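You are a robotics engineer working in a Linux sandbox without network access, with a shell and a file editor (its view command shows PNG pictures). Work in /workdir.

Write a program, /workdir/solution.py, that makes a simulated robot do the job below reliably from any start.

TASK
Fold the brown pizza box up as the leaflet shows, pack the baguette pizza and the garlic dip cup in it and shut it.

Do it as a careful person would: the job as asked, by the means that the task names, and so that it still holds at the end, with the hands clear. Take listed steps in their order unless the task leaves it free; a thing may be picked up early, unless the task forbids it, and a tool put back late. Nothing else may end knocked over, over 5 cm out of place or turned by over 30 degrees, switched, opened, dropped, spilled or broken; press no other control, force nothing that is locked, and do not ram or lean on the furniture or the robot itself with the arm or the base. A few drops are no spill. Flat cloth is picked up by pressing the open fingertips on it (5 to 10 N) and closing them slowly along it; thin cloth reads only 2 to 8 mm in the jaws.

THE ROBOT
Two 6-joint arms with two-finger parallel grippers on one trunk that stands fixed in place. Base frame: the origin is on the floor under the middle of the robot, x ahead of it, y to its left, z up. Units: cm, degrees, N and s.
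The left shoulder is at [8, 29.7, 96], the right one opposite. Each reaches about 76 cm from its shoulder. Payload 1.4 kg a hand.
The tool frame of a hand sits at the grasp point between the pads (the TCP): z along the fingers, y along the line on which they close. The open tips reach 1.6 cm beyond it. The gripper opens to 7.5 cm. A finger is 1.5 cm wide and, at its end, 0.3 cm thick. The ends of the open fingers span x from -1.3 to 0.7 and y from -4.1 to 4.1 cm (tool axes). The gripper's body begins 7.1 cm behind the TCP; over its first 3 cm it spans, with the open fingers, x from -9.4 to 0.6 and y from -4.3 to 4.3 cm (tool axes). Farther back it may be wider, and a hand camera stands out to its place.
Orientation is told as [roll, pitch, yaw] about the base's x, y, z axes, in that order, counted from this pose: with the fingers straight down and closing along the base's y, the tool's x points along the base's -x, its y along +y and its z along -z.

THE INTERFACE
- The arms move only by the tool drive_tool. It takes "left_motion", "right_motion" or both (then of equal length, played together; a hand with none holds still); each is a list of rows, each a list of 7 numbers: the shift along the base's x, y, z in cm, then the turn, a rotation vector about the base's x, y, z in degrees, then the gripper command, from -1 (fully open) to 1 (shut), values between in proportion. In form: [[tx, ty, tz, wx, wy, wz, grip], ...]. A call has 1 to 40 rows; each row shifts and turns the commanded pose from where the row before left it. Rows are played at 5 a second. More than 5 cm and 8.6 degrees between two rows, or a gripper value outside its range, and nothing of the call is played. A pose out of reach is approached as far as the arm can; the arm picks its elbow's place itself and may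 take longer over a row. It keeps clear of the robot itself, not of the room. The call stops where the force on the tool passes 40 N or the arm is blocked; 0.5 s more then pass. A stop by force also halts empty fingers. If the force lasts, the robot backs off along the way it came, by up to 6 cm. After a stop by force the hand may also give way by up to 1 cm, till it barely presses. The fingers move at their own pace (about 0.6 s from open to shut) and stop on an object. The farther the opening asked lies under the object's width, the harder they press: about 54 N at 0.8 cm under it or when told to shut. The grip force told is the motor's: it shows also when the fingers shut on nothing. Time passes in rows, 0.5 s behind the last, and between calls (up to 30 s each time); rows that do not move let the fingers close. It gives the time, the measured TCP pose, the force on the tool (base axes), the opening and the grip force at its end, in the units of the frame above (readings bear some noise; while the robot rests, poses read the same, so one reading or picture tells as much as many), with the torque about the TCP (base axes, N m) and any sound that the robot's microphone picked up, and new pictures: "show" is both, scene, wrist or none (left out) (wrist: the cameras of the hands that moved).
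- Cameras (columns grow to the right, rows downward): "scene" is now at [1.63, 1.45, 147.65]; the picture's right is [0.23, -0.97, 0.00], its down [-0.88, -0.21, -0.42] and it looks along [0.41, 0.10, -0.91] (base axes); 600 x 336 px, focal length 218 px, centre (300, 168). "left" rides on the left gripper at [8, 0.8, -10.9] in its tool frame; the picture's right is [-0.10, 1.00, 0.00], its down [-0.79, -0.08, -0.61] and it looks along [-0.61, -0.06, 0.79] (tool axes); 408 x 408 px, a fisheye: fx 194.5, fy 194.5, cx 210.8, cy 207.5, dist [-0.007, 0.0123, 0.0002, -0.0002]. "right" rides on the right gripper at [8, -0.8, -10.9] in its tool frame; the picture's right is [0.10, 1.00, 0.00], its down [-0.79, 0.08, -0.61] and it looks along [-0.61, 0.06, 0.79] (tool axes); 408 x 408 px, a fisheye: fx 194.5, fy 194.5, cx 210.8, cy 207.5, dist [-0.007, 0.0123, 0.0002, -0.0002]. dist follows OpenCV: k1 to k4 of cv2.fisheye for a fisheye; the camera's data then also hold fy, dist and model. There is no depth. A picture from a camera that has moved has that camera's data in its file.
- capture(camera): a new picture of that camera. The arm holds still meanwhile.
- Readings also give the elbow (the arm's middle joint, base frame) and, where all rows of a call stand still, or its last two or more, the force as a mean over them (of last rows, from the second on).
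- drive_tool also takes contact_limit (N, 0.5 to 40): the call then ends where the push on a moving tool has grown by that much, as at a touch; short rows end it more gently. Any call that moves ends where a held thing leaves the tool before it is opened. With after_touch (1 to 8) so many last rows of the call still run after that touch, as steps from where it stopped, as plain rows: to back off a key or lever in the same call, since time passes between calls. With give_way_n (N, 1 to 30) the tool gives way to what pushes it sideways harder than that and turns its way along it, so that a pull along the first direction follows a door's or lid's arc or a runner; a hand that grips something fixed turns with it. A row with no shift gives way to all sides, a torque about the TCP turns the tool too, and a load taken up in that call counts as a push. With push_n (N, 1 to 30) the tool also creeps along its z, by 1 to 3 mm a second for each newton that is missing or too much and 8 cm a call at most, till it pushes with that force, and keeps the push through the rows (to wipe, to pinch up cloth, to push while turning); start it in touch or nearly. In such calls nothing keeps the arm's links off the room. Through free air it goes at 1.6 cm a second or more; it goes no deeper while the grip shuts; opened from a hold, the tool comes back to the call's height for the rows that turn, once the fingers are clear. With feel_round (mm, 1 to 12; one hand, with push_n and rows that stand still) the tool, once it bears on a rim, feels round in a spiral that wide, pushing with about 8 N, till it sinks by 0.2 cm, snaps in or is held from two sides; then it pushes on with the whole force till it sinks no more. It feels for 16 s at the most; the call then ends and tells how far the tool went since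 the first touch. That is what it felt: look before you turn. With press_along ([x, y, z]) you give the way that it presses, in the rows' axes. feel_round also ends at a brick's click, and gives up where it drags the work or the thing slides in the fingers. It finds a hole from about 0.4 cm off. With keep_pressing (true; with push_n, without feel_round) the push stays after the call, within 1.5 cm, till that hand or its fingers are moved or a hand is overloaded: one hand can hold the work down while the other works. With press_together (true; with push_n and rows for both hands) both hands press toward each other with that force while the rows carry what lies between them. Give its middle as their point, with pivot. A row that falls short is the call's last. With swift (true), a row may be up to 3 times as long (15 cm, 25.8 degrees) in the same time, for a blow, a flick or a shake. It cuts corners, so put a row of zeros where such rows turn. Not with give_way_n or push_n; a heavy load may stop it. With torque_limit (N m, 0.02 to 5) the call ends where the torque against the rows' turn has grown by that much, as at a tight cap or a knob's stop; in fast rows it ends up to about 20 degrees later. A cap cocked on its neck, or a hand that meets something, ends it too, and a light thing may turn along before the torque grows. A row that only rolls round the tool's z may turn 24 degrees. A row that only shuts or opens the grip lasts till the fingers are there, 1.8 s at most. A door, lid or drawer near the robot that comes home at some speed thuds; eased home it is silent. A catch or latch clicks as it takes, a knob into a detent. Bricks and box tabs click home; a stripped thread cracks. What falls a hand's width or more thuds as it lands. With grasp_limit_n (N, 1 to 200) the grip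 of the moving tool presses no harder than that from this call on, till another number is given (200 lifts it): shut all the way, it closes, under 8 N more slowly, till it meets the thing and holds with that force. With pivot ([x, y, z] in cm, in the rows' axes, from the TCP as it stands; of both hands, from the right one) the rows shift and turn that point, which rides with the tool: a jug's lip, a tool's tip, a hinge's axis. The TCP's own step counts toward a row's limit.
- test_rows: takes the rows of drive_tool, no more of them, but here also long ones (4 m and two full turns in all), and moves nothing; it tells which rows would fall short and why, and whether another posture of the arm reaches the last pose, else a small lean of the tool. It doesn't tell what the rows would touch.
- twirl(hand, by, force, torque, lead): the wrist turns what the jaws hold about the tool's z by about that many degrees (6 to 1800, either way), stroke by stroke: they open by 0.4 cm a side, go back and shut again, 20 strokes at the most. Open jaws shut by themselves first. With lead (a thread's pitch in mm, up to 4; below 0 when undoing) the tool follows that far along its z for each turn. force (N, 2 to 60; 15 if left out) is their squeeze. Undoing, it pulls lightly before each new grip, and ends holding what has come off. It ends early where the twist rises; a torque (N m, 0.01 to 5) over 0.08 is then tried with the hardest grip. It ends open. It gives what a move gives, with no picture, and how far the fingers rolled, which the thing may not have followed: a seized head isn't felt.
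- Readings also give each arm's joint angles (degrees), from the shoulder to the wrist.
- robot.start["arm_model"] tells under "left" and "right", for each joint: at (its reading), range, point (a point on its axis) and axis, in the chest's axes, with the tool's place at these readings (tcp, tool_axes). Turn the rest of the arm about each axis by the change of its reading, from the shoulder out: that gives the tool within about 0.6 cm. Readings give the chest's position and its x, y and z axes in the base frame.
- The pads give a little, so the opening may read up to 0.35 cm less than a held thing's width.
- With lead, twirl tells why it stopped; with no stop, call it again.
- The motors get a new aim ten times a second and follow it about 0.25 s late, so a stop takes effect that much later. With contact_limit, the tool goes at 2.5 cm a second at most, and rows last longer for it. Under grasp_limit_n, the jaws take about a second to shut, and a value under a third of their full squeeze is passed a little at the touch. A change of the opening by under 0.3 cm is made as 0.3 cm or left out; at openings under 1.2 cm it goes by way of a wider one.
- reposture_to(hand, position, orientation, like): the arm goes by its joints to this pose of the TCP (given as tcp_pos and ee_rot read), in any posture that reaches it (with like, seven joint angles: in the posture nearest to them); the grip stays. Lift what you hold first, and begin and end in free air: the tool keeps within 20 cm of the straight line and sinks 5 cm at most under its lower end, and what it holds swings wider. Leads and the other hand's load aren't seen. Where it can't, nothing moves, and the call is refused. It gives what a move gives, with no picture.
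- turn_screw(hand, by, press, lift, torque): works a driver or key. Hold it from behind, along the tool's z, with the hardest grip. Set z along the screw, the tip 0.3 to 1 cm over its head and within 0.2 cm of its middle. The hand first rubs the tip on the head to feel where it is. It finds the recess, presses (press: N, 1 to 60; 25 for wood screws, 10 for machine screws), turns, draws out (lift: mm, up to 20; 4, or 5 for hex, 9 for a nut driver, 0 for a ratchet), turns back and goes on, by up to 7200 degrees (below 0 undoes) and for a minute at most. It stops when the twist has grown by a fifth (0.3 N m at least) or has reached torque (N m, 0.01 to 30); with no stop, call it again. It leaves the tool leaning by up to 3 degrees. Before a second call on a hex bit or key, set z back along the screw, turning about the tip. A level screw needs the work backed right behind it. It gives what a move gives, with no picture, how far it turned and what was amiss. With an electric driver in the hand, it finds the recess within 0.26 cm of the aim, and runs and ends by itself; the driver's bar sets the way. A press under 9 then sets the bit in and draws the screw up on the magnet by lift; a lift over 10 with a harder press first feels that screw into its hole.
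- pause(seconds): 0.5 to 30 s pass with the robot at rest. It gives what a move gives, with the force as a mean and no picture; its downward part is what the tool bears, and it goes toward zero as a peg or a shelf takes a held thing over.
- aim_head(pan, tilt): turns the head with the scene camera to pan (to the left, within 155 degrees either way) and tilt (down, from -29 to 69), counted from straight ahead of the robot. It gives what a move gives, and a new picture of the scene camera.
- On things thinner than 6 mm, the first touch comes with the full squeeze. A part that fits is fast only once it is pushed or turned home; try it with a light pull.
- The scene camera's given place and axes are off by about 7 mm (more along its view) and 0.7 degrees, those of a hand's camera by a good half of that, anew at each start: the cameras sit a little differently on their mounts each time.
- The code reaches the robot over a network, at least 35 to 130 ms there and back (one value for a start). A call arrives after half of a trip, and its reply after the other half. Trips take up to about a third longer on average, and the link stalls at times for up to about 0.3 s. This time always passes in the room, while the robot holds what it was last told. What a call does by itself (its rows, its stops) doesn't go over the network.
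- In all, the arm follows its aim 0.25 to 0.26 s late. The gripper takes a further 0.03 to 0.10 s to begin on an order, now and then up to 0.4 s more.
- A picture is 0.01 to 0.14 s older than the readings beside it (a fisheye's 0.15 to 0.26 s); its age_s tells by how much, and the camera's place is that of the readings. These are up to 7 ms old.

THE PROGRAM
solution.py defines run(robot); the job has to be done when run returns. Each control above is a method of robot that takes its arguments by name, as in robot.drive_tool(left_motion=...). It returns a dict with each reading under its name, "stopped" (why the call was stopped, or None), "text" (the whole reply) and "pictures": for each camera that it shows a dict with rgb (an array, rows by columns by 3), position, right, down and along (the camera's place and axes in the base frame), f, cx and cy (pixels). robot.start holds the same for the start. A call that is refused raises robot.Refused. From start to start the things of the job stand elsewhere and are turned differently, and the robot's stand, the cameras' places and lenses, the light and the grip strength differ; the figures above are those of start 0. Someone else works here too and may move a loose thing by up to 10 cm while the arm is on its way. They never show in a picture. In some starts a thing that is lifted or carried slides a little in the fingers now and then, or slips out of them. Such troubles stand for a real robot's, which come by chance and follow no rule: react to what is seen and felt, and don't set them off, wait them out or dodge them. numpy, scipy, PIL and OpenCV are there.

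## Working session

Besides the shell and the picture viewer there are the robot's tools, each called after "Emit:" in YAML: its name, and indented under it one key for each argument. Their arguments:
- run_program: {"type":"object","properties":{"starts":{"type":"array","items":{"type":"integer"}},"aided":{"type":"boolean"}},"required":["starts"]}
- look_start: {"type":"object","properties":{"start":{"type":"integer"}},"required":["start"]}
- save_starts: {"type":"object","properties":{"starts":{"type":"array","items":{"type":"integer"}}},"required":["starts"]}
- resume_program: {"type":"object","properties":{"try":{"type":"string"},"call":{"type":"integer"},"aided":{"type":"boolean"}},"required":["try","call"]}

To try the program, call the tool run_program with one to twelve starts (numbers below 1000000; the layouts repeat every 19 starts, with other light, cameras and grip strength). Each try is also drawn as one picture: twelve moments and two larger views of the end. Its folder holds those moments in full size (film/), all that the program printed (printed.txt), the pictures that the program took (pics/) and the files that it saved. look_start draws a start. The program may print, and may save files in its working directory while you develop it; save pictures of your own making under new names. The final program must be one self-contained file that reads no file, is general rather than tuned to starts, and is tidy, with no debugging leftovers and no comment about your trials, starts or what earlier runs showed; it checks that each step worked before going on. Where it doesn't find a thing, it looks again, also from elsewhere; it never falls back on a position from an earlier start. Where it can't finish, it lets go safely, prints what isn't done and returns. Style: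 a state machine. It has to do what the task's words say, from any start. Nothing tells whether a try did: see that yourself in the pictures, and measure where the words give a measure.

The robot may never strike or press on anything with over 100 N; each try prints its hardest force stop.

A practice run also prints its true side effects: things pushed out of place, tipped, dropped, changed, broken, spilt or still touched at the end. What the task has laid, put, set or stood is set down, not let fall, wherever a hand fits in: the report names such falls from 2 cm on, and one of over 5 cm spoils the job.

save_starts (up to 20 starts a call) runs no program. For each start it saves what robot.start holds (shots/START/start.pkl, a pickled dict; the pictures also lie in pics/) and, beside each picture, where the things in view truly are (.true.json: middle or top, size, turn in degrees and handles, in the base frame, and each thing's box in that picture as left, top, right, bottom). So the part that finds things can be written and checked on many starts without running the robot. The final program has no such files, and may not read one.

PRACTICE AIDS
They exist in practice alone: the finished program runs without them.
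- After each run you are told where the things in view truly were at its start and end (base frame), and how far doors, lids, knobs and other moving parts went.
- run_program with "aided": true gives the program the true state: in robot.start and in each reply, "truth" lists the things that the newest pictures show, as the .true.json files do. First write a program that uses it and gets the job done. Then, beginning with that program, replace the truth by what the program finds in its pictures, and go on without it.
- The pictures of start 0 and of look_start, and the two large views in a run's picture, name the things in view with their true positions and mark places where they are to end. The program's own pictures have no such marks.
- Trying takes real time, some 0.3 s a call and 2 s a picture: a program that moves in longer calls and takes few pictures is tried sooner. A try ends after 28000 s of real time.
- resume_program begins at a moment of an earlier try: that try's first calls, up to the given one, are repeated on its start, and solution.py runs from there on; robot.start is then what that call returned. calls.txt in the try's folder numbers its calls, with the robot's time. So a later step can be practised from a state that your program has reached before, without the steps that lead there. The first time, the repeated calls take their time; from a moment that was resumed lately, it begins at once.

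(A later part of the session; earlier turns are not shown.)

Emit:
run_program:
  starts: [0]
  aided: true

```text
start 0: the program ran to its end; ended at 23 s after 19 calls; force stops 0; side effects: none; picture: runs/002_start0/film.png
truly, at the start (base frame, cm): brown pizza box middle [40.0, 25.4, 74.1], turned -15.0 degrees; baguette pizza middle [43.1, -3.2, 75.3], turned -5.0 degrees; brown pizza box inside top [40.0, 25.6, 74.3], turned -15.0 degrees; garlic dip cup middle [61.0, 14.1, 75.4], turned 53.0 degrees; brown pizza box left side middle [29.2, 28.3, 74.1], turned to 0.0 degrees (shut 90.0, open 0.0); brown pizza box left front ear middle [26.1, 16.8, 74.1], turned to -0.0 degrees (shut 90.0, open 0.0); brown pizza box left back ear middle [32.2, 39.6, 74.1], turned to 0.0 degrees (shut 90.0, open 0.0); brown pizza box front wall middle [37.0, 14.1, 74.1], turned to -0.0 degrees (shut 90.0, open 0.0); brown pizza box wall top middle [36.3, 11.7, 74.1], turned to 0.0 degrees (shut 90.0, open 0.0); brown pizza box back wall middle [43.0, 36.7, 74.1], turned to -0.0 degrees (shut 90.0, open 0.0); brown pizza box inner wall middle [35.7, 9.3, 74.1], turned to 0.0 degrees (shut 90.0, open 0.0); brown pizza box right side middle [50.8, 22.5, 74.1], turned to 0.0 degrees (shut 90.0, open 0.0); brown pizza box right front ear middle [47.7, 11.0, 74.1], turned to -0.0 degrees (shut 90.0, open 0.0); brown pizza box left lid wing middle [36.1, 50.5, 74.1], turned to 0.0 degrees (shut 90.0, open 0.0); brown pizza box right back ear middle [53.8, 33.8, 74.1], turned to 0.0 degrees (shut 90.0, open 0.0); brown pizza box lid middle [45.9, 47.6, 74.1], turned to 0.0 degrees (shut 90.0, open 0.0)
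truly, at the end (base frame, cm): brown pizza box middle [40.0, 25.4, 74.1], turned -15.0 degrees; baguette pizza middle [43.1, -3.2, 75.3], turned -5.0 degrees; brown pizza box inside top [40.0, 25.6, 74.3], turned -15.0 degrees; garlic dip cup middle [61.0, 14.1, 75.4], turned 53.0 degrees; brown pizza box left back ear middle [32.2, 39.6, 74.1], turned to 0.0 degrees (shut 90.0, open 0.0); brown pizza box left lid wing middle [36.1, 50.5, 74.1], turned to 0.0 degrees (shut 90.0, open 0.0); brown pizza box left side middle [29.2, 28.3, 74.1], turned to 0.0 degrees (shut 90.0, open 0.0); brown pizza box lid middle [45.9, 47.6, 74.1], turned to 0.0 degrees (shut 90.0, open 0.0); brown pizza box back wall middle [43.0, 36.7, 74.1], turned to -0.0 degrees (shut 90.0, open 0.0); brown pizza box lid flap middle [48.7, 58.0, 74.1], turned to 0.0 degrees (shut 90.0, open 0.0); brown pizza box left front ear middle [26.1, 16.8, 74.1], turned to -0.0 degrees (shut 90.0, open 0.0); brown pizza box right lid wing middle [55.9, 45.2, 74.1], turned to 0.0 degrees (shut 90.0, open 0.0)
truly, parts that move: brown pizza box left side turns from 90 (shut) to 0 (open) degrees: 0 at the start, 0 to 0 on the way, 0 at the end; brown pizza box left front ear turns from 90 (shut) to 0 (open) degrees: -0 at the start, -0 to -0 on the way, -0 at the end; brown pizza box left back ear turns from 90 (shut) to 0 (open) degrees: 0 at the start, 0 to 0 on the way, 0 at the end; brown pizza box front wall turns from 90 (shut) to 0 (open) degrees: -0 at the start, -0 to -0 on the way, -0 at the end; brown pizza box wall top turns from 90 (shut) to 0 (open) degrees: 0 at the start, 0 to 0 on the way, 0 at the end; brown pizza box back wall turns from 90 (shut) to 0 (open) degrees: -0 at the start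, -0 to -0 on the way, -0 at the end; brown pizza box inner wall turns from 90 (shut) to 0 (open) degrees: 0 at the start, 0 to 0 on the way, 0 at the end; brown pizza box right side turns from 90 (shut) to 0 (open) degrees: 0 at the start, 0 to 0 on the way, 0 at the end
 tilt: [13.1, 65.1]
every row is in reach
CMD [42. 38. 85.] [0, 20, 0]
t: 18.8
left_tcp_pos: [41.98, 37.87, 85.14]
left_ee_rot: [0.1, 19.6, 0.1]
left_force: [-0.6, -1.7, 1.0]
left_mean force: [-2.71, -0.1, 0.02]
left_ft_torque: [-0.02, 0.02, 0.03]
left_gripper_width: 0.0
left_grasp_force: 39.7
left_joint angles: [-9.8, 56.4, 0.0, 57.2, 85.7, 93.3, -9.1]
left_elbow: [29.59, 34.1, 110.6]
right_tcp_pos: [30.64, -37.89, 94.77]
right_ee_rot: [-0.5, 0.2, -0.3]
right_force: [-0.2, -0.4, -0.6]
right_mean force: [0.24, 0.08, 0.0]
right_ft_torque: [0.02, 0.02, -0.01]
right_gripper_width: 7.51
right_grasp_force: 0.2
right_joint angles: [-14.9, 6.8, 0.0, 104.8, 68.4, 90.6, -14.7]
right_elbow: [10.91, -31.31, 122.2]
left joints allow a turn about the tool's z of: [110.0, -130.0]
chest position: [-0.01, 0.0, 95.98]
chest axes: [[1.0, 0.0, 0.0], [0.0, 1.0, 0.0], [0.0, 0.0, 1.0]]
head pan, tilt: [13.1, 65.1]
every row is in reach
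CMD [ 20.  50. 100.] [0, 0, 0]
t: 22.0
left_tcp_pos: [19.91, 50.0, 99.77]
left_ee_rot: [0.2, 0.3, 0.2]
left_force: [0.2, -0.8, -0.8]
left_mean force: [0.39, 0.08, -0.18]
left_ft_torque: [0.03, -0.01, 0.0]
left_gripper_width: 0.0
left_grasp_force: 39.9
left_joint angles: [-47.4, 0.0, 0.0, 100.6, 79.5, 90.3, -47.1]
left_elbow: [7.4, 31.48, 122.4]
right_tcp_pos: [30.64, -37.89, 94.77]
right_ee_rot: [-0.5, 0.2, -0.3]
right_force: [0.4, 0.0, -1.4]
right_mean force: [0.13, 0.09, 0.01]
right_ft_torque: [0.0, 0.0, 0.01]
right_gripper_width: 7.51
right_grasp_force: 0.1
right_joint angles: [-14.9, 6.8, 0.0, 104.8, 68.4, 90.6, -14.7]
right_elbow: [10.91, -31.31, 122.2]
left joints allow a turn about the tool's z of: [70.0, -180.0]
chest position: [-0.01, 0.0, 95.98]
chest axes: [[1.0, 0.0, 0.0], [0.0, 1.0, 0.0], [0.0, 0.0, 1.0]]
head pan, tilt: [13.1, 65.1]
t: 23.2
left_tcp_pos: [19.91, 50.0, 99.77]
left_ee_rot: [0.2, 0.3, 0.3]
left_force: [0.3, 0.1, 0.2]
left_ft_torque: [0.01, -0.02, 0.0]
left_gripper_width: 0.0
left_grasp_force: 40.5
left_joint angles: [-47.4, 0.0, 0.0, 100.6, 79.5, 90.3, -47.1]
left_elbow: [7.4, 31.48, 122.4]
right_tcp_pos: [30.64, -37.89, 94.77]
right_ee_rot: [-0.5, 0.2, -0.3]
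right_force: [0.1, -0.4, 0.7]
right_ft_torque: [0.03, 0.02, -0.02]
right_gripper_width: 7.51
right_grasp_force: 0.1
right_joint angles: [-14.9, 6.8, 0.0, 104.8, 68.4, 90.6, -14.7]
right_elbow: [10.91, -31.31, 122.2]
chest position: [-0.01, 0.0, 95.98]
chest axes: [[1.0, 0.0, 0.0], [0.0, 1.0, 0.0], [0.0, 0.0, 1.0]]
head pan, tilt: [24.9, 55.1]
['Refused', 'start']
```

```bash
cd /workdir; ls runs/002_start0 runs/002_start0/pics; cat runs/002_start0/calls.txt; grep -E "CMD|reach|short|left_tcp|left_ee|left_joint|left_mean" runs/002_start0/printed.txt
```

```text
runs/002_start0:
calls.txt
film
film.png
pics
printed.txt
solution.py

runs/002_start0/pics:
000_left.json
000_left.png
000_right.json
000_right.png
000_scene.json
000_scene.png
002_left.json
002_left.png
002_scene.json
002_scene.png
004_left.json
004_left.png
004_scene.json
004_scene.png
006_left.json
006_left.png
006_scene.json
006_scene.png
008_left.json
008_left.png
010_left.json
010_left.png
012_left.json
012_left.png
012_scene.json
012_scene.png
014_left.json
014_left.png
014_scene.json
014_scene.png
016_left.json
016_left.png
016_scene.json
016_scene.png
018_left.json
018_left.png
018_scene.json
018_scene.png
019_scene.json
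019_scene.png
1 0.1 s test_rows
2 2.2 s drive_tool
3 2.3 s test_rows
4 4.7 s drive_tool
5 4.8 s test_rows
6 6.5 s drive_tool
7 6.6 s test_rows
8 8.4 s drive_tool
9 8.4 s test_rows
10 10.6 s drive_tool
11 10.7 s test_rows
12 13.6 s drive_tool
13 13.7 s test_rows
14 15.7 s drive_tool
15 15.8 s test_rows
16 18.8 s drive_tool
17 18.8 s test_rows
18 22.0 s drive_tool
19 23.2 s aim_head
every row is in reach
CMD [40. 27. 96.] [0, -30, 0]
left_tcp_pos: [39.96, 26.97, 96.04]
left_ee_rot: [-0.3, -29.6, 0.1]
left_mean force: [0.16, -0.39, 0.28]
left_joint angles: [5.7, -2.0, 0.0, 113.2, 39.3, 92.6, 5.0]
every row is in reach
CMD [55. 25. 98.] [0, -40, 0]
left_tcp_pos: [54.95, 25.11, 97.99]
left_ee_rot: [0.1, -40.1, 0.0]
left_mean force: [-1.71, 0.52, -0.61]
left_joint angles: [6.7, 22.1, 0.0, 84.4, 33.5, 94.4, 5.1]
every row is in reach
CMD [62. 25. 98.] [0, -40, 0]
left_tcp_pos: [61.97, 24.93, 98.1]
left_ee_rot: [0.1, -40.3, 0.0]
left_mean force: [-2.67, 0.52, -1.15]
left_joint angles: [6.0, 40.2, 0.0, 56.4, 43.3, 94.0, 4.6]
every row is in reach
CMD [62. 32. 96.] [0, -40, 0]
left_tcp_pos: [61.95, 32.03, 95.63]
left_ee_rot: [0.2, -39.6, 0.1]
left_mean force: [1.57, 0.22, 0.33]
left_joint angles: [-2.3, 39.7, 0.0, 62.7, 38.1, 88.7, -1.7]
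every row is in reach
CMD [62. 18. 96.] [0, -40, 0]
left_tcp_pos: [61.95, 18.02, 96.2]
left_ee_rot: [-0.1, -40.2, -0.2]
left_mean force: [-1.98, 0.25, -0.71]
left_joint angles: [13.8, 43.6, 0.0, 54.7, 42.2, 98.7, 10.5]
every row is in reach
CMD [42. 20. 85.] [0, 20, 0]
left_tcp_pos: [42.24, 19.87, 85.09]
left_ee_rot: [0.2, 19.5, -0.2]
left_mean force: [-0.02, 0.0, 0.3]
left_joint angles: [12.6, 58.4, 0.0, 53.5, 87.3, 86.1, 11.7]
every row is in reach
CMD [38. 12. 82.] [0, 20, 0]
left_tcp_pos: [37.95, 12.14, 81.83]
left_ee_rot: [0.4, 20.3, -0.1]
left_mean force: [1.54, -0.7, -0.42]
left_joint angles: [23.3, 56.2, 0.0, 65.5, 77.2, 82.5, 21.8]
every row is in reach
CMD [42. 38. 85.] [0, 20, 0]
left_tcp_pos: [41.98, 37.87, 85.14]
left_ee_rot: [0.1, 19.6, 0.1]
left_mean force: [-2.71, -0.1, 0.02]
left_joint angles: [-9.8, 56.4, 0.0, 57.2, 85.7, 93.3, -9.1]
every row is in reach
CMD [ 20.  50. 100.] [0, 0, 0]
left_tcp_pos: [19.91, 50.0, 99.77]
left_ee_rot: [0.2, 0.3, 0.2]
left_mean force: [0.39, 0.08, -0.18]
left_joint angles: [-47.4, 0.0, 0.0, 100.6, 79.5, 90.3, -47.1]
left_tcp_pos: [19.91, 50.0, 99.77]
left_ee_rot: [0.2, 0.3, 0.3]
left_joint angles: [-47.4, 0.0, 0.0, 100.6, 79.5, 90.3, -47.1]
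```

View /workdir/runs/002_start0/film.png

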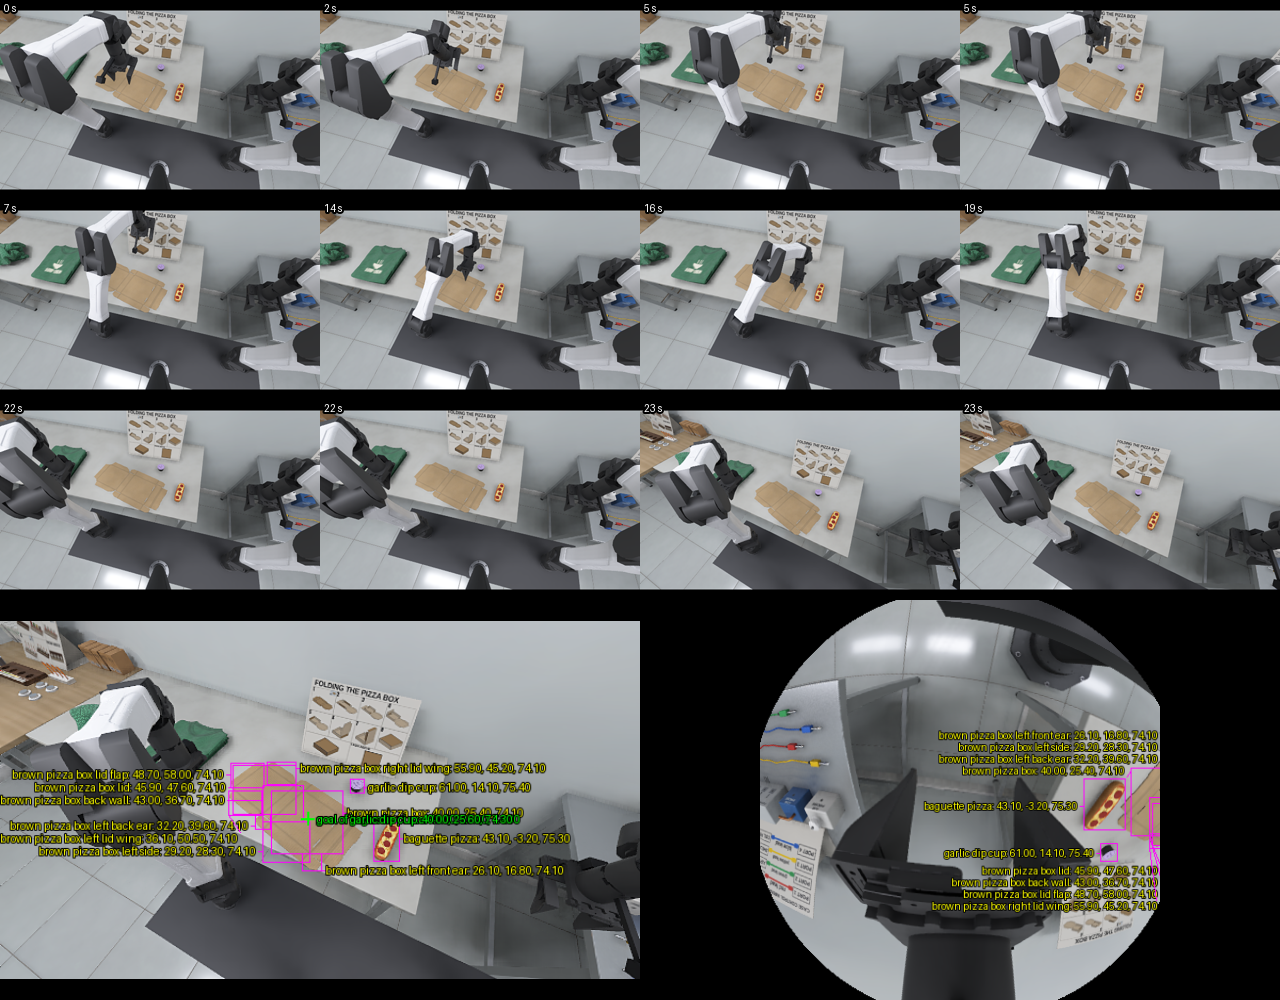

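```bash
cd /workdir; python3 - <<'E'
import cv2,numpy as np
P='runs/002_start0/pics/'
f=lambda n,s=2: cv2.resize(cv2.rotate(cv2.imread(P+n+'_left.png'),cv2.ROTATE_180),None,fx=s,fy=s,interpolation=cv2.INTER_CUBIC)
cv2.imwrite('view/a.png',np.vstack([np.hstack([f('004'),f('006')]),np.hstack([f('008'),f('010')])]))
cv2.imwrite('view/b.png',np.vstack([np.hstack([f('012'),f('014')]),np.hstack([f('016'),f('018')])]))
E
```

```text
(no output)
```

View /workdir/view/a.png

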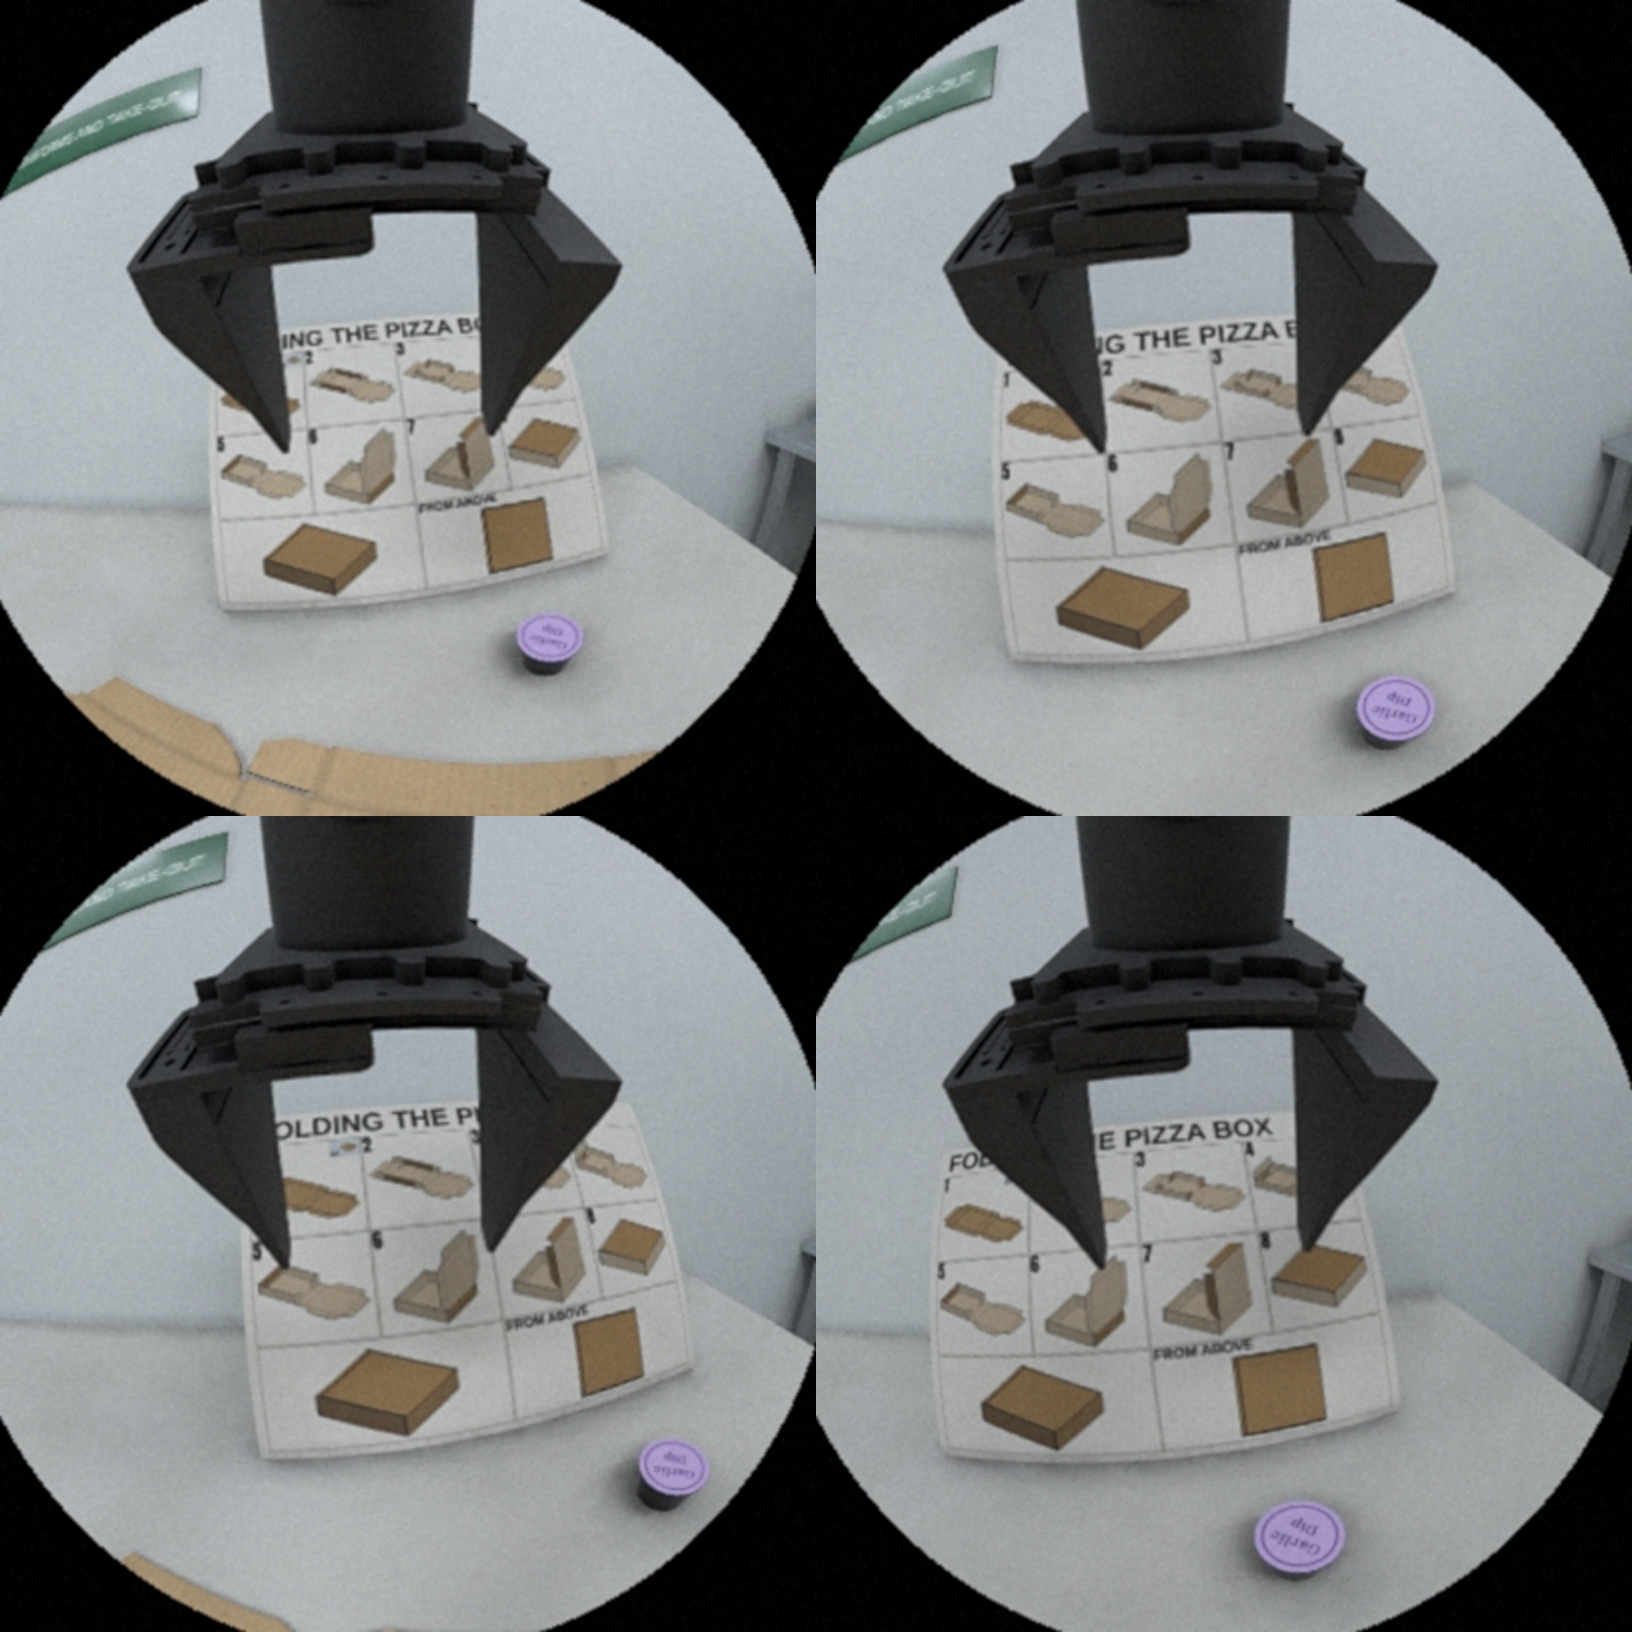

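View /workdir/view/b.png

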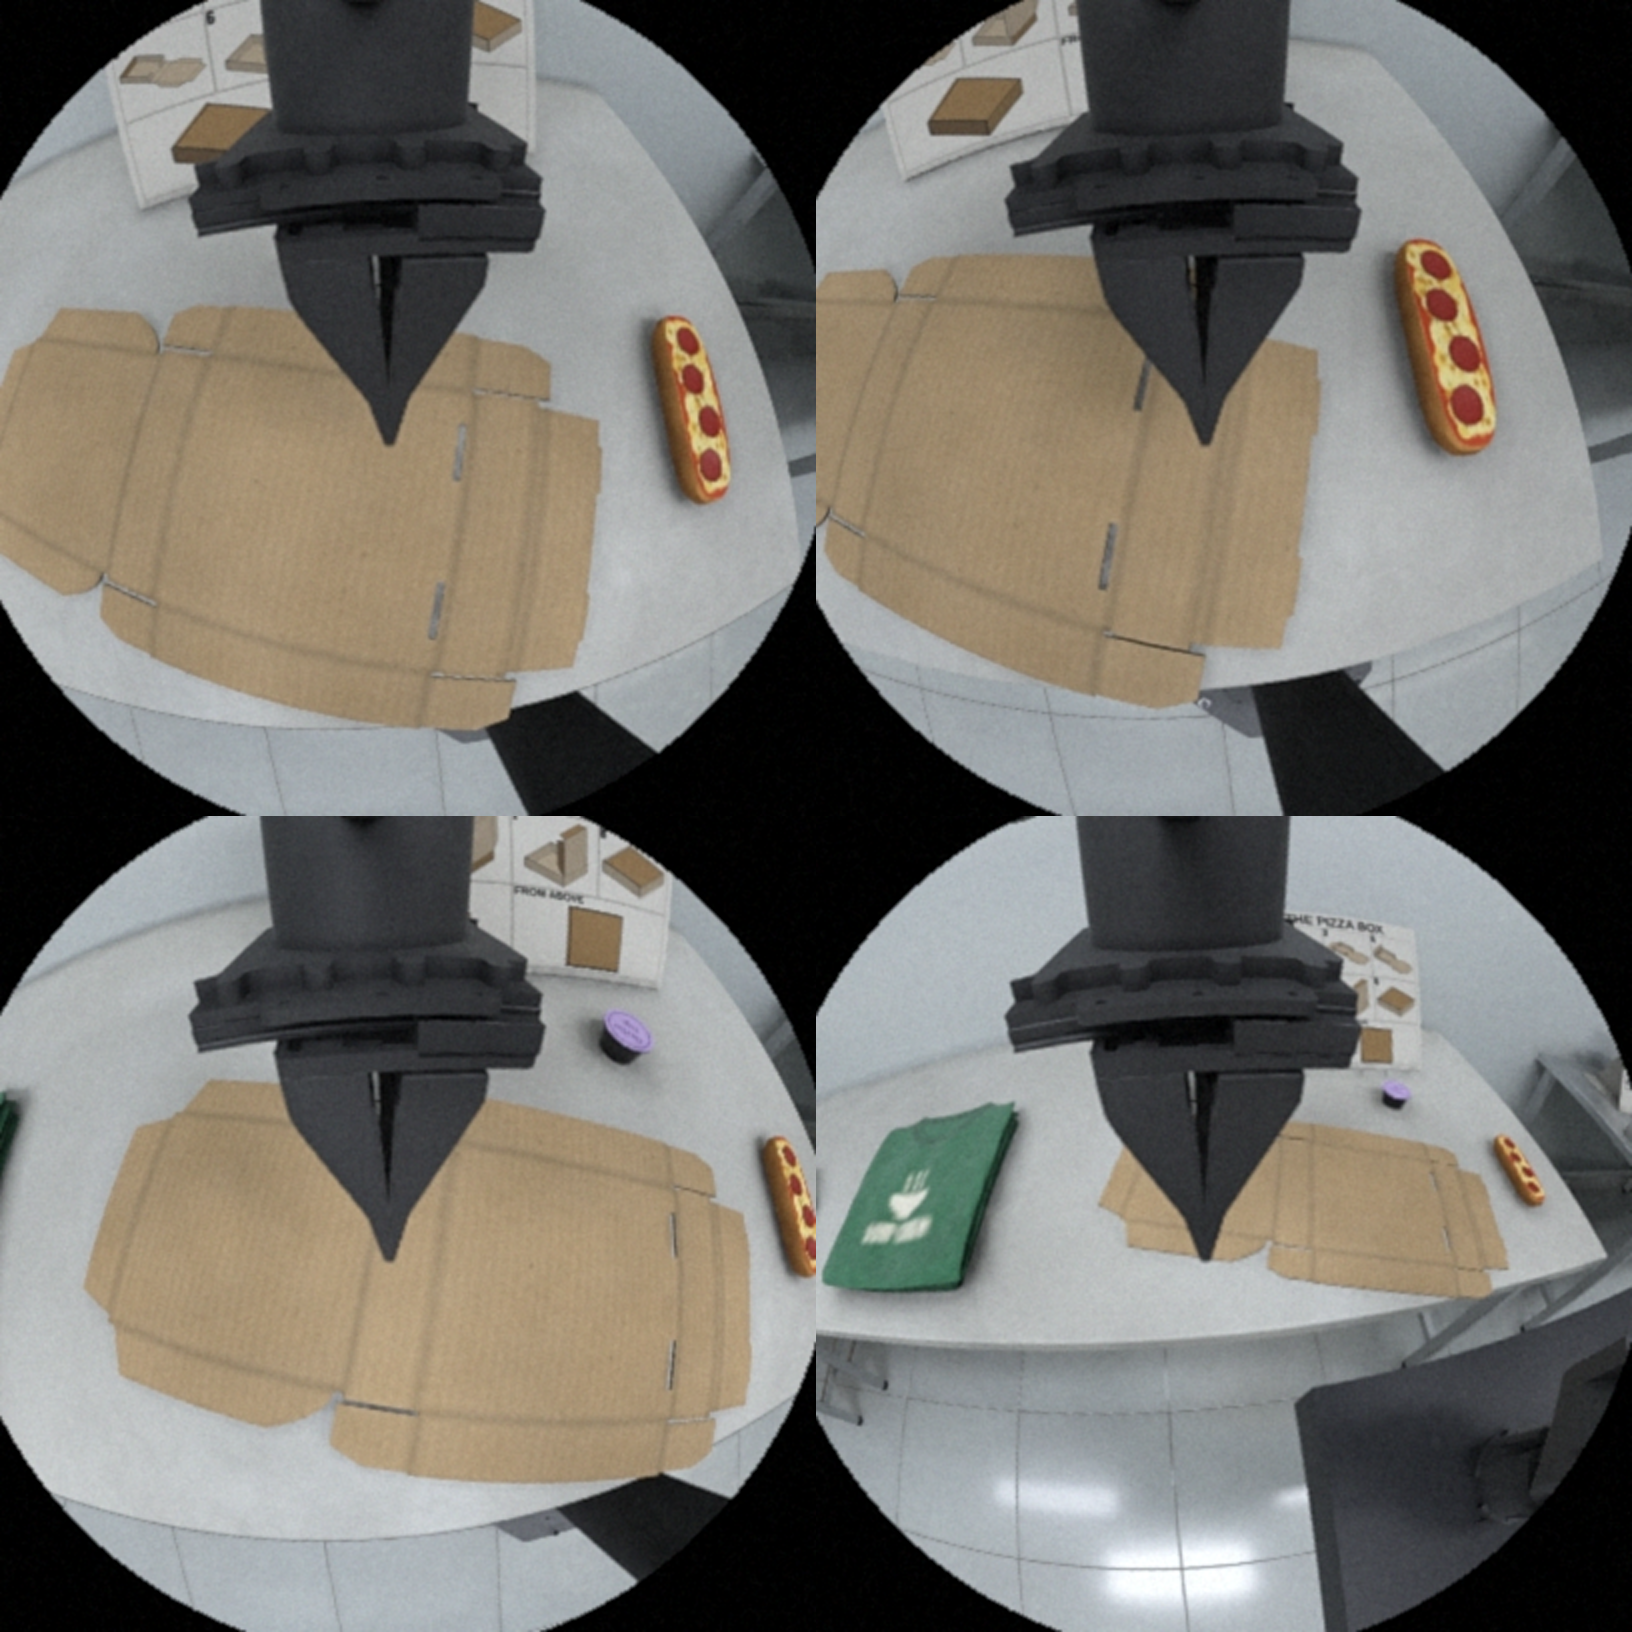

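```bash
cd /workdir; python3 - <<'E'
import cv2,numpy as np
P='runs/002_start0/pics/'
def f(n,c,s=5):
    im=cv2.rotate(cv2.imread(P+n+'_left.png'),cv2.ROTATE_180)[c[1]:c[1]+c[3],c[0]:c[0]+c[2]]
    return cv2.resize(im,None,fx=s,fy=s,interpolation=cv2.INTER_LANCZOS4)
a=f('008',(130,150,130,110),6);b=f('010',(130,150,130,110),6)
cv2.imwrite('view/a.png',np.hstack([a,b]))
E
```

```text
(no output)
```

View /workdir/view/a.png

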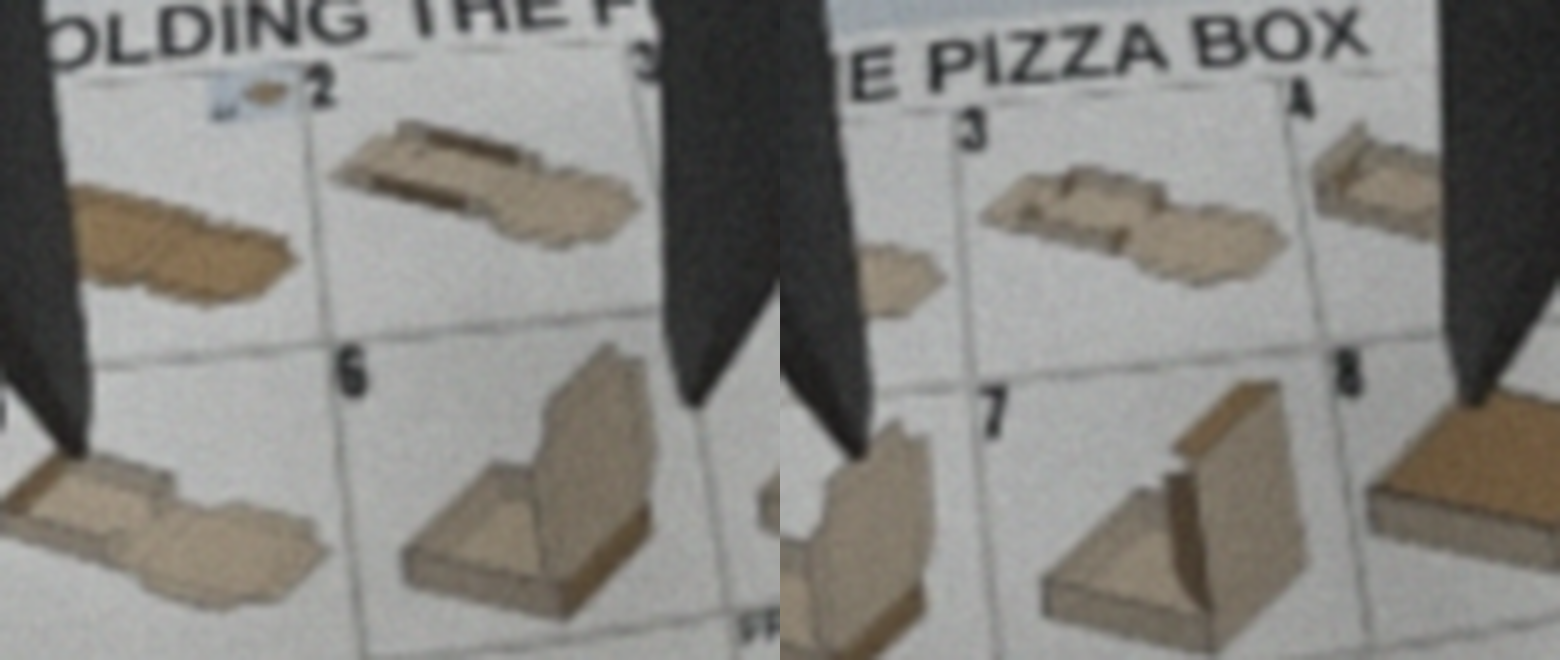

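```bash
cd /workdir
cat > lib.py <<'E'
import numpy as np, cv2, time, json, pickle
from scipy.spatial.transform import Rotation as Rot
R0=np.diag([-1.,1,-1])
def rpy2R(r): return Rot.from_euler('xyz',r,degrees=True).as_matrix()@R0
def R2rpy(R): return Rot.from_matrix(R@R0.T).as_euler('xyz',degrees=True)
def load(p):
    d=json.load(open(p+'.json')); d['rgb']=cv2.imread(p+'.png')[...,::-1].copy(); return d
def camT(d):
    T=np.eye(4); M=np.array([d['right'],d['down'],d['along']]).T
    U,_,V=np.linalg.svd(M); T[:3,:3]=U@V; T[:3,3]=d['position']; return T
def proj(d,T,P):
    Q=(np.asarray(P,float)-T[:3,3])@T[:3,:3]
    if 'dist' in d:
        r=np.hypot(Q[...,0],Q[...,1])+1e-9; th=np.arctan2(r,Q[...,2]); k=d['dist']; t2=th*th
        s=th*(1+t2*(k[0]+t2*(k[1]+t2*(k[2]+t2*k[3]))))/r
    else: s=1/np.maximum(Q[...,2],1e-3)
    return np.stack([d['cx']+d['f']*Q[...,0]*s,d['cy']+d.get('fy',d['f'])*Q[...,1]*s],-1)
def pose(x,y,z,yaw):
    T=np.eye(4);T[:3,:3]=Rot.from_euler('z',yaw,degrees=True).as_matrix();T[:3,3]=x,y,z;return T
def rect(d,T,ur,vr,s,z=0.):
    u=np.arange(ur[1],ur[0],-1/s);v=np.arange(vr[1],vr[0],-1/s)
    V,U=np.meshgrid(v,u);P=np.stack([U,V,U*0+z],-1)
    q=proj(d,T,P).astype(np.float32)
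    return cv2.remap(d['rgb'],q[...,0],q[...,1],cv2.INTER_CUBIC)
E
python3 - <<'E'
from lib import *
B=pose(40,25.4,74.25,-15)
out=[]
for n in ('012','016'):
    d=load(f'runs/002_start0/pics/{n}_left');T=np.linalg.inv(B)@camT(d)
    im=rect(d,T,(-16,16),(-22,38),25).copy()
    for u in (-13.35,-9.05,9.05,13.35): cv2.line(im,(0,int((16-u)*25)),(1500,int((16-u)*25)),(0,0,255),1)
    for v in (-14.5,-13.87,-9.55,9.55,13.87,32.04): cv2.line(im,(int((38-v)*25),0),(int((38-v)*25),800),(0,0,255),1)
    out.append(im)
cv2.imwrite('view/a.png',np.vstack(out)[...,::-1])
E
```

```text
(no output)
```

View /workdir/view/a.png

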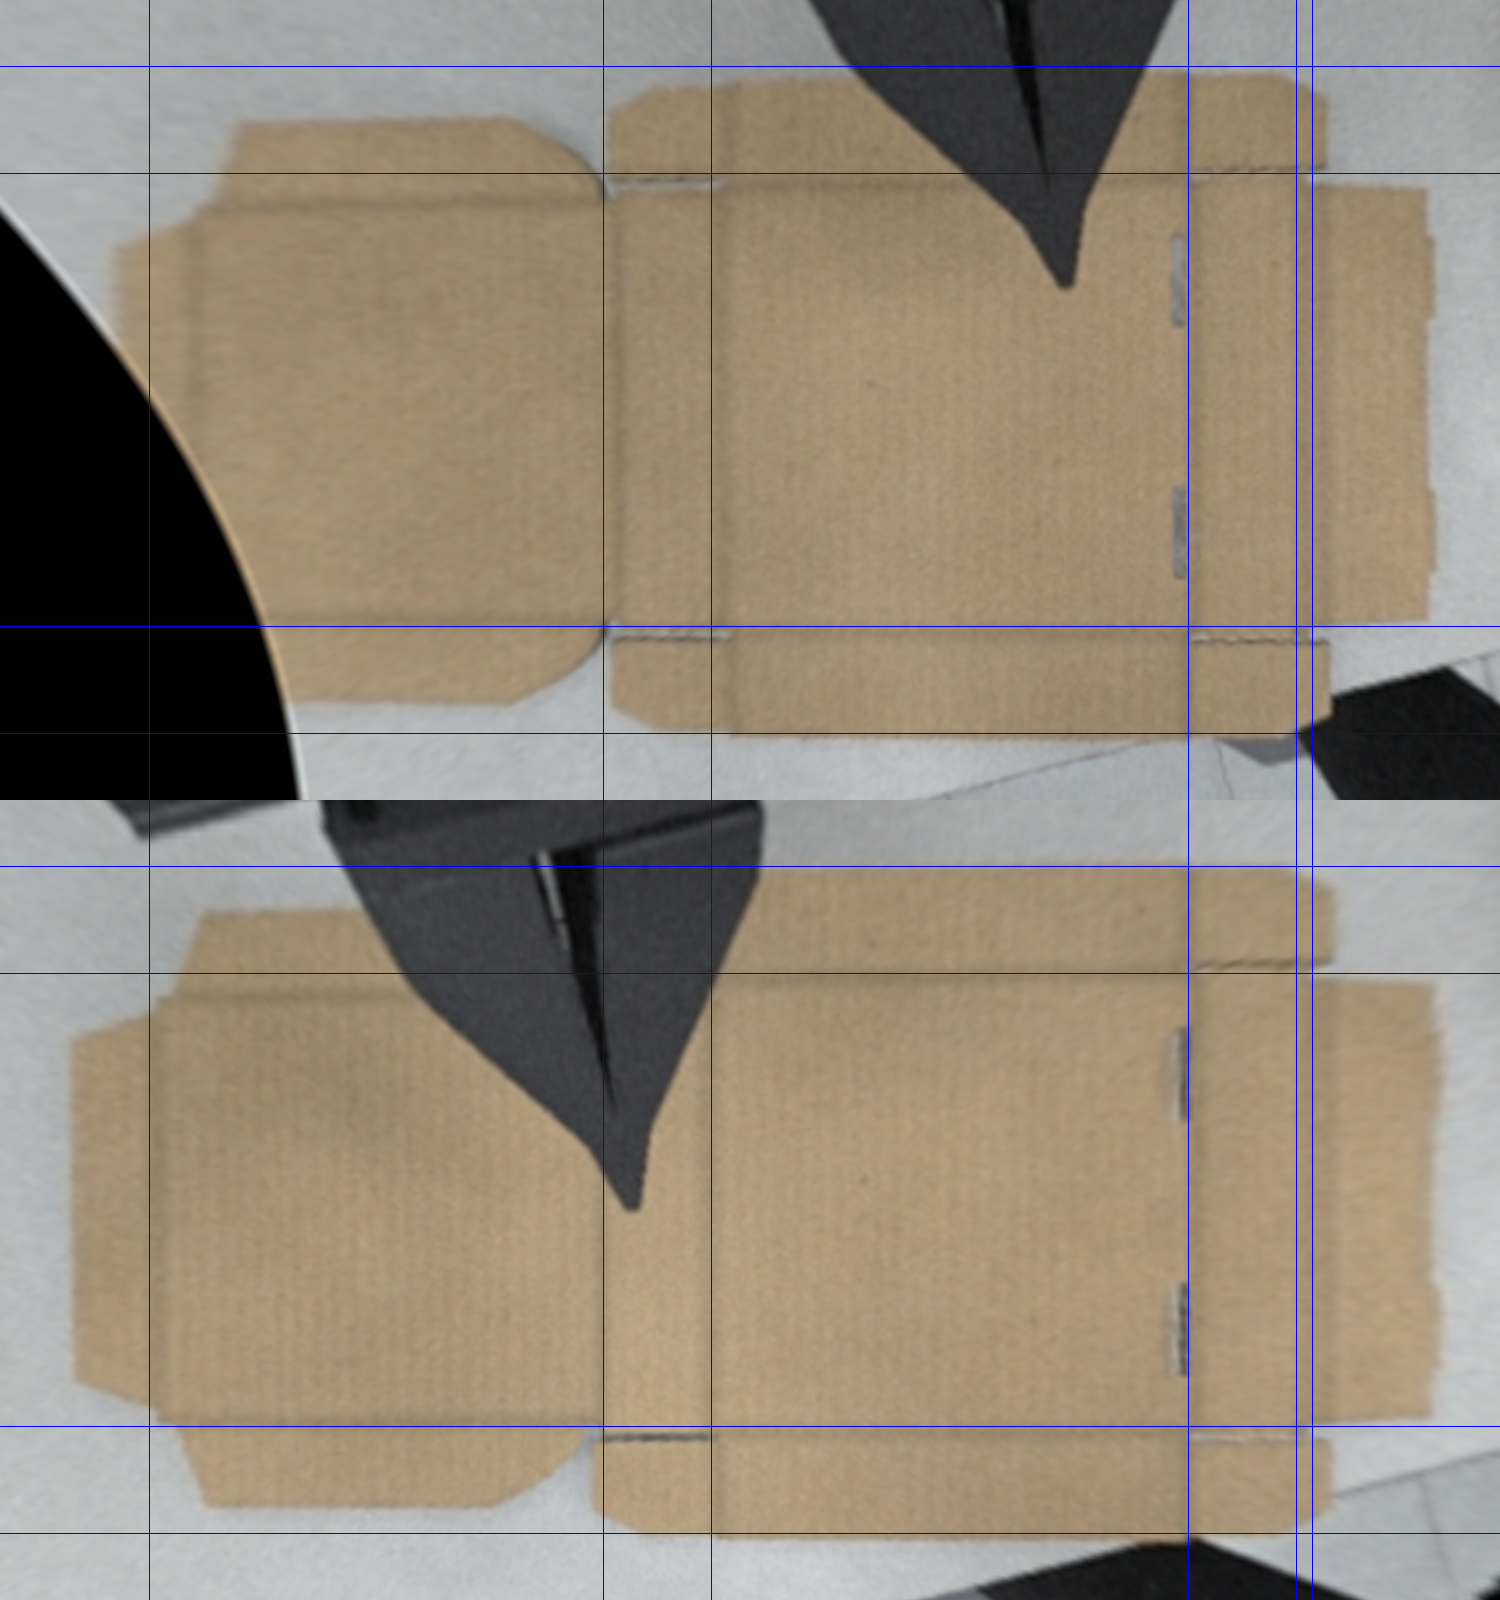

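```bash
cd /workdir; python3 - <<'E'
import json, numpy as np, collections
A=collections.defaultdict(list)
for s in range(19):
    T={}
    for c in ('scene','left','right'):
        for t in json.load(open(f'shots/{s}/pics/000_{c}.true.json'))['things']: T[t['name']]=t
    names=['lid','back wall','front wall','wall top','inner wall','lid flap']
    P=np.array([T['brown pizza box '+n][k][:2] for n in names if 'brown pizza box '+n in T for k in('centre','pivot')])
    w=np.linalg.svd(P-P.mean(0))[2][0]; w*=np.sign(w[1])
    y=np.arctan2(-w[0],w[1]); R=np.array([[np.cos(y),np.sin(y)],[-np.sin(y),np.cos(y)]]); c=np.array(T['brown pizza box']['centre'][:2])
    for n,t in T.items():
        if 'pivot' in t:
            f=lambda p: R@(np.array(p[:2])-c)
            A[n].append(np.r_[f(t['centre']),f(t['pivot']),f(t['handles'][0]) if 'handles' in t else [0,0]])
for n,a in A.items(): print(n[16:],len(a),np.round(np.mean(a,0),2))
from lib import *
ims=[]
for s in range(19):
    d=load(f'shots/{s}/pics/000_scene')
    im=rect(d,camT(d),(10,90),(-45,75),3,74.).copy()
    for x in range(10,90,10): cv2.line(im,(0,(90-x)*3),(8,(90-x)*3),(255,0,0),1)
    for y in range(-40,75,10): cv2.line(im,((75-y)*3,230 if y else 215),((75-y)*3,240),(255,0,0),1)
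    cv2.putText(im,str(s),(12,20),0,.7,(255,255,0),2)
    ims.append(im)
ims.append(ims[0]*0)
cv2.imwrite('view/a.png',np.vstack([np.hstack(ims[i*5:i*5+5]) for i in range(4)])[...,::-1])
E
```

```text
left side 19 [-1.12e+01 -1.00e-02 -9.04e+00 -1.00e-02  0.00e+00  0.00e+00]
left front ear 19 [-11.19 -11.94 -11.26  -9.23 -10.31 -14.02]
left back ear 19 [-11.18  11.65 -11.26   9.22 -10.3   13.46]
front wall 19 [  0.02 -11.73   0.    -9.57   0.     0.  ]
wall top 19 [ 1.000e-02 -1.423e+01  0.000e+00 -1.387e+01  0.000e+00  0.000e+00]
back wall 19 [0.000e+00 1.172e+01 1.000e-02 9.550e+00 0.000e+00 0.000e+00]
inner wall 17 [ 3.000e-02 -1.668e+01  1.000e-02 -1.455e+01  1.000e-02 -1.798e+01]
right side 18 [11.22 -0.02  9.07 -0.02  0.    0.  ]
right front ear 14 [ 11.22 -11.95  11.29  -9.23  10.8  -14.01]
left lid wing 19 [-10.26  23.2   -8.59  22.93 -11.29  24.14]
right back ear 19 [11.21 11.66 11.3   9.21 10.79 13.46]
lid 19 [1.000e-02 2.292e+01 1.000e-02 1.385e+01 0.000e+00 0.000e+00]
right lid wing 5 [10.25 23.22  8.58 22.93 11.26 24.15]
lid flap 3 [-4.000e-02  3.368e+01  1.000e-02  3.199e+01 -1.000e-02  3.463e+01]
```

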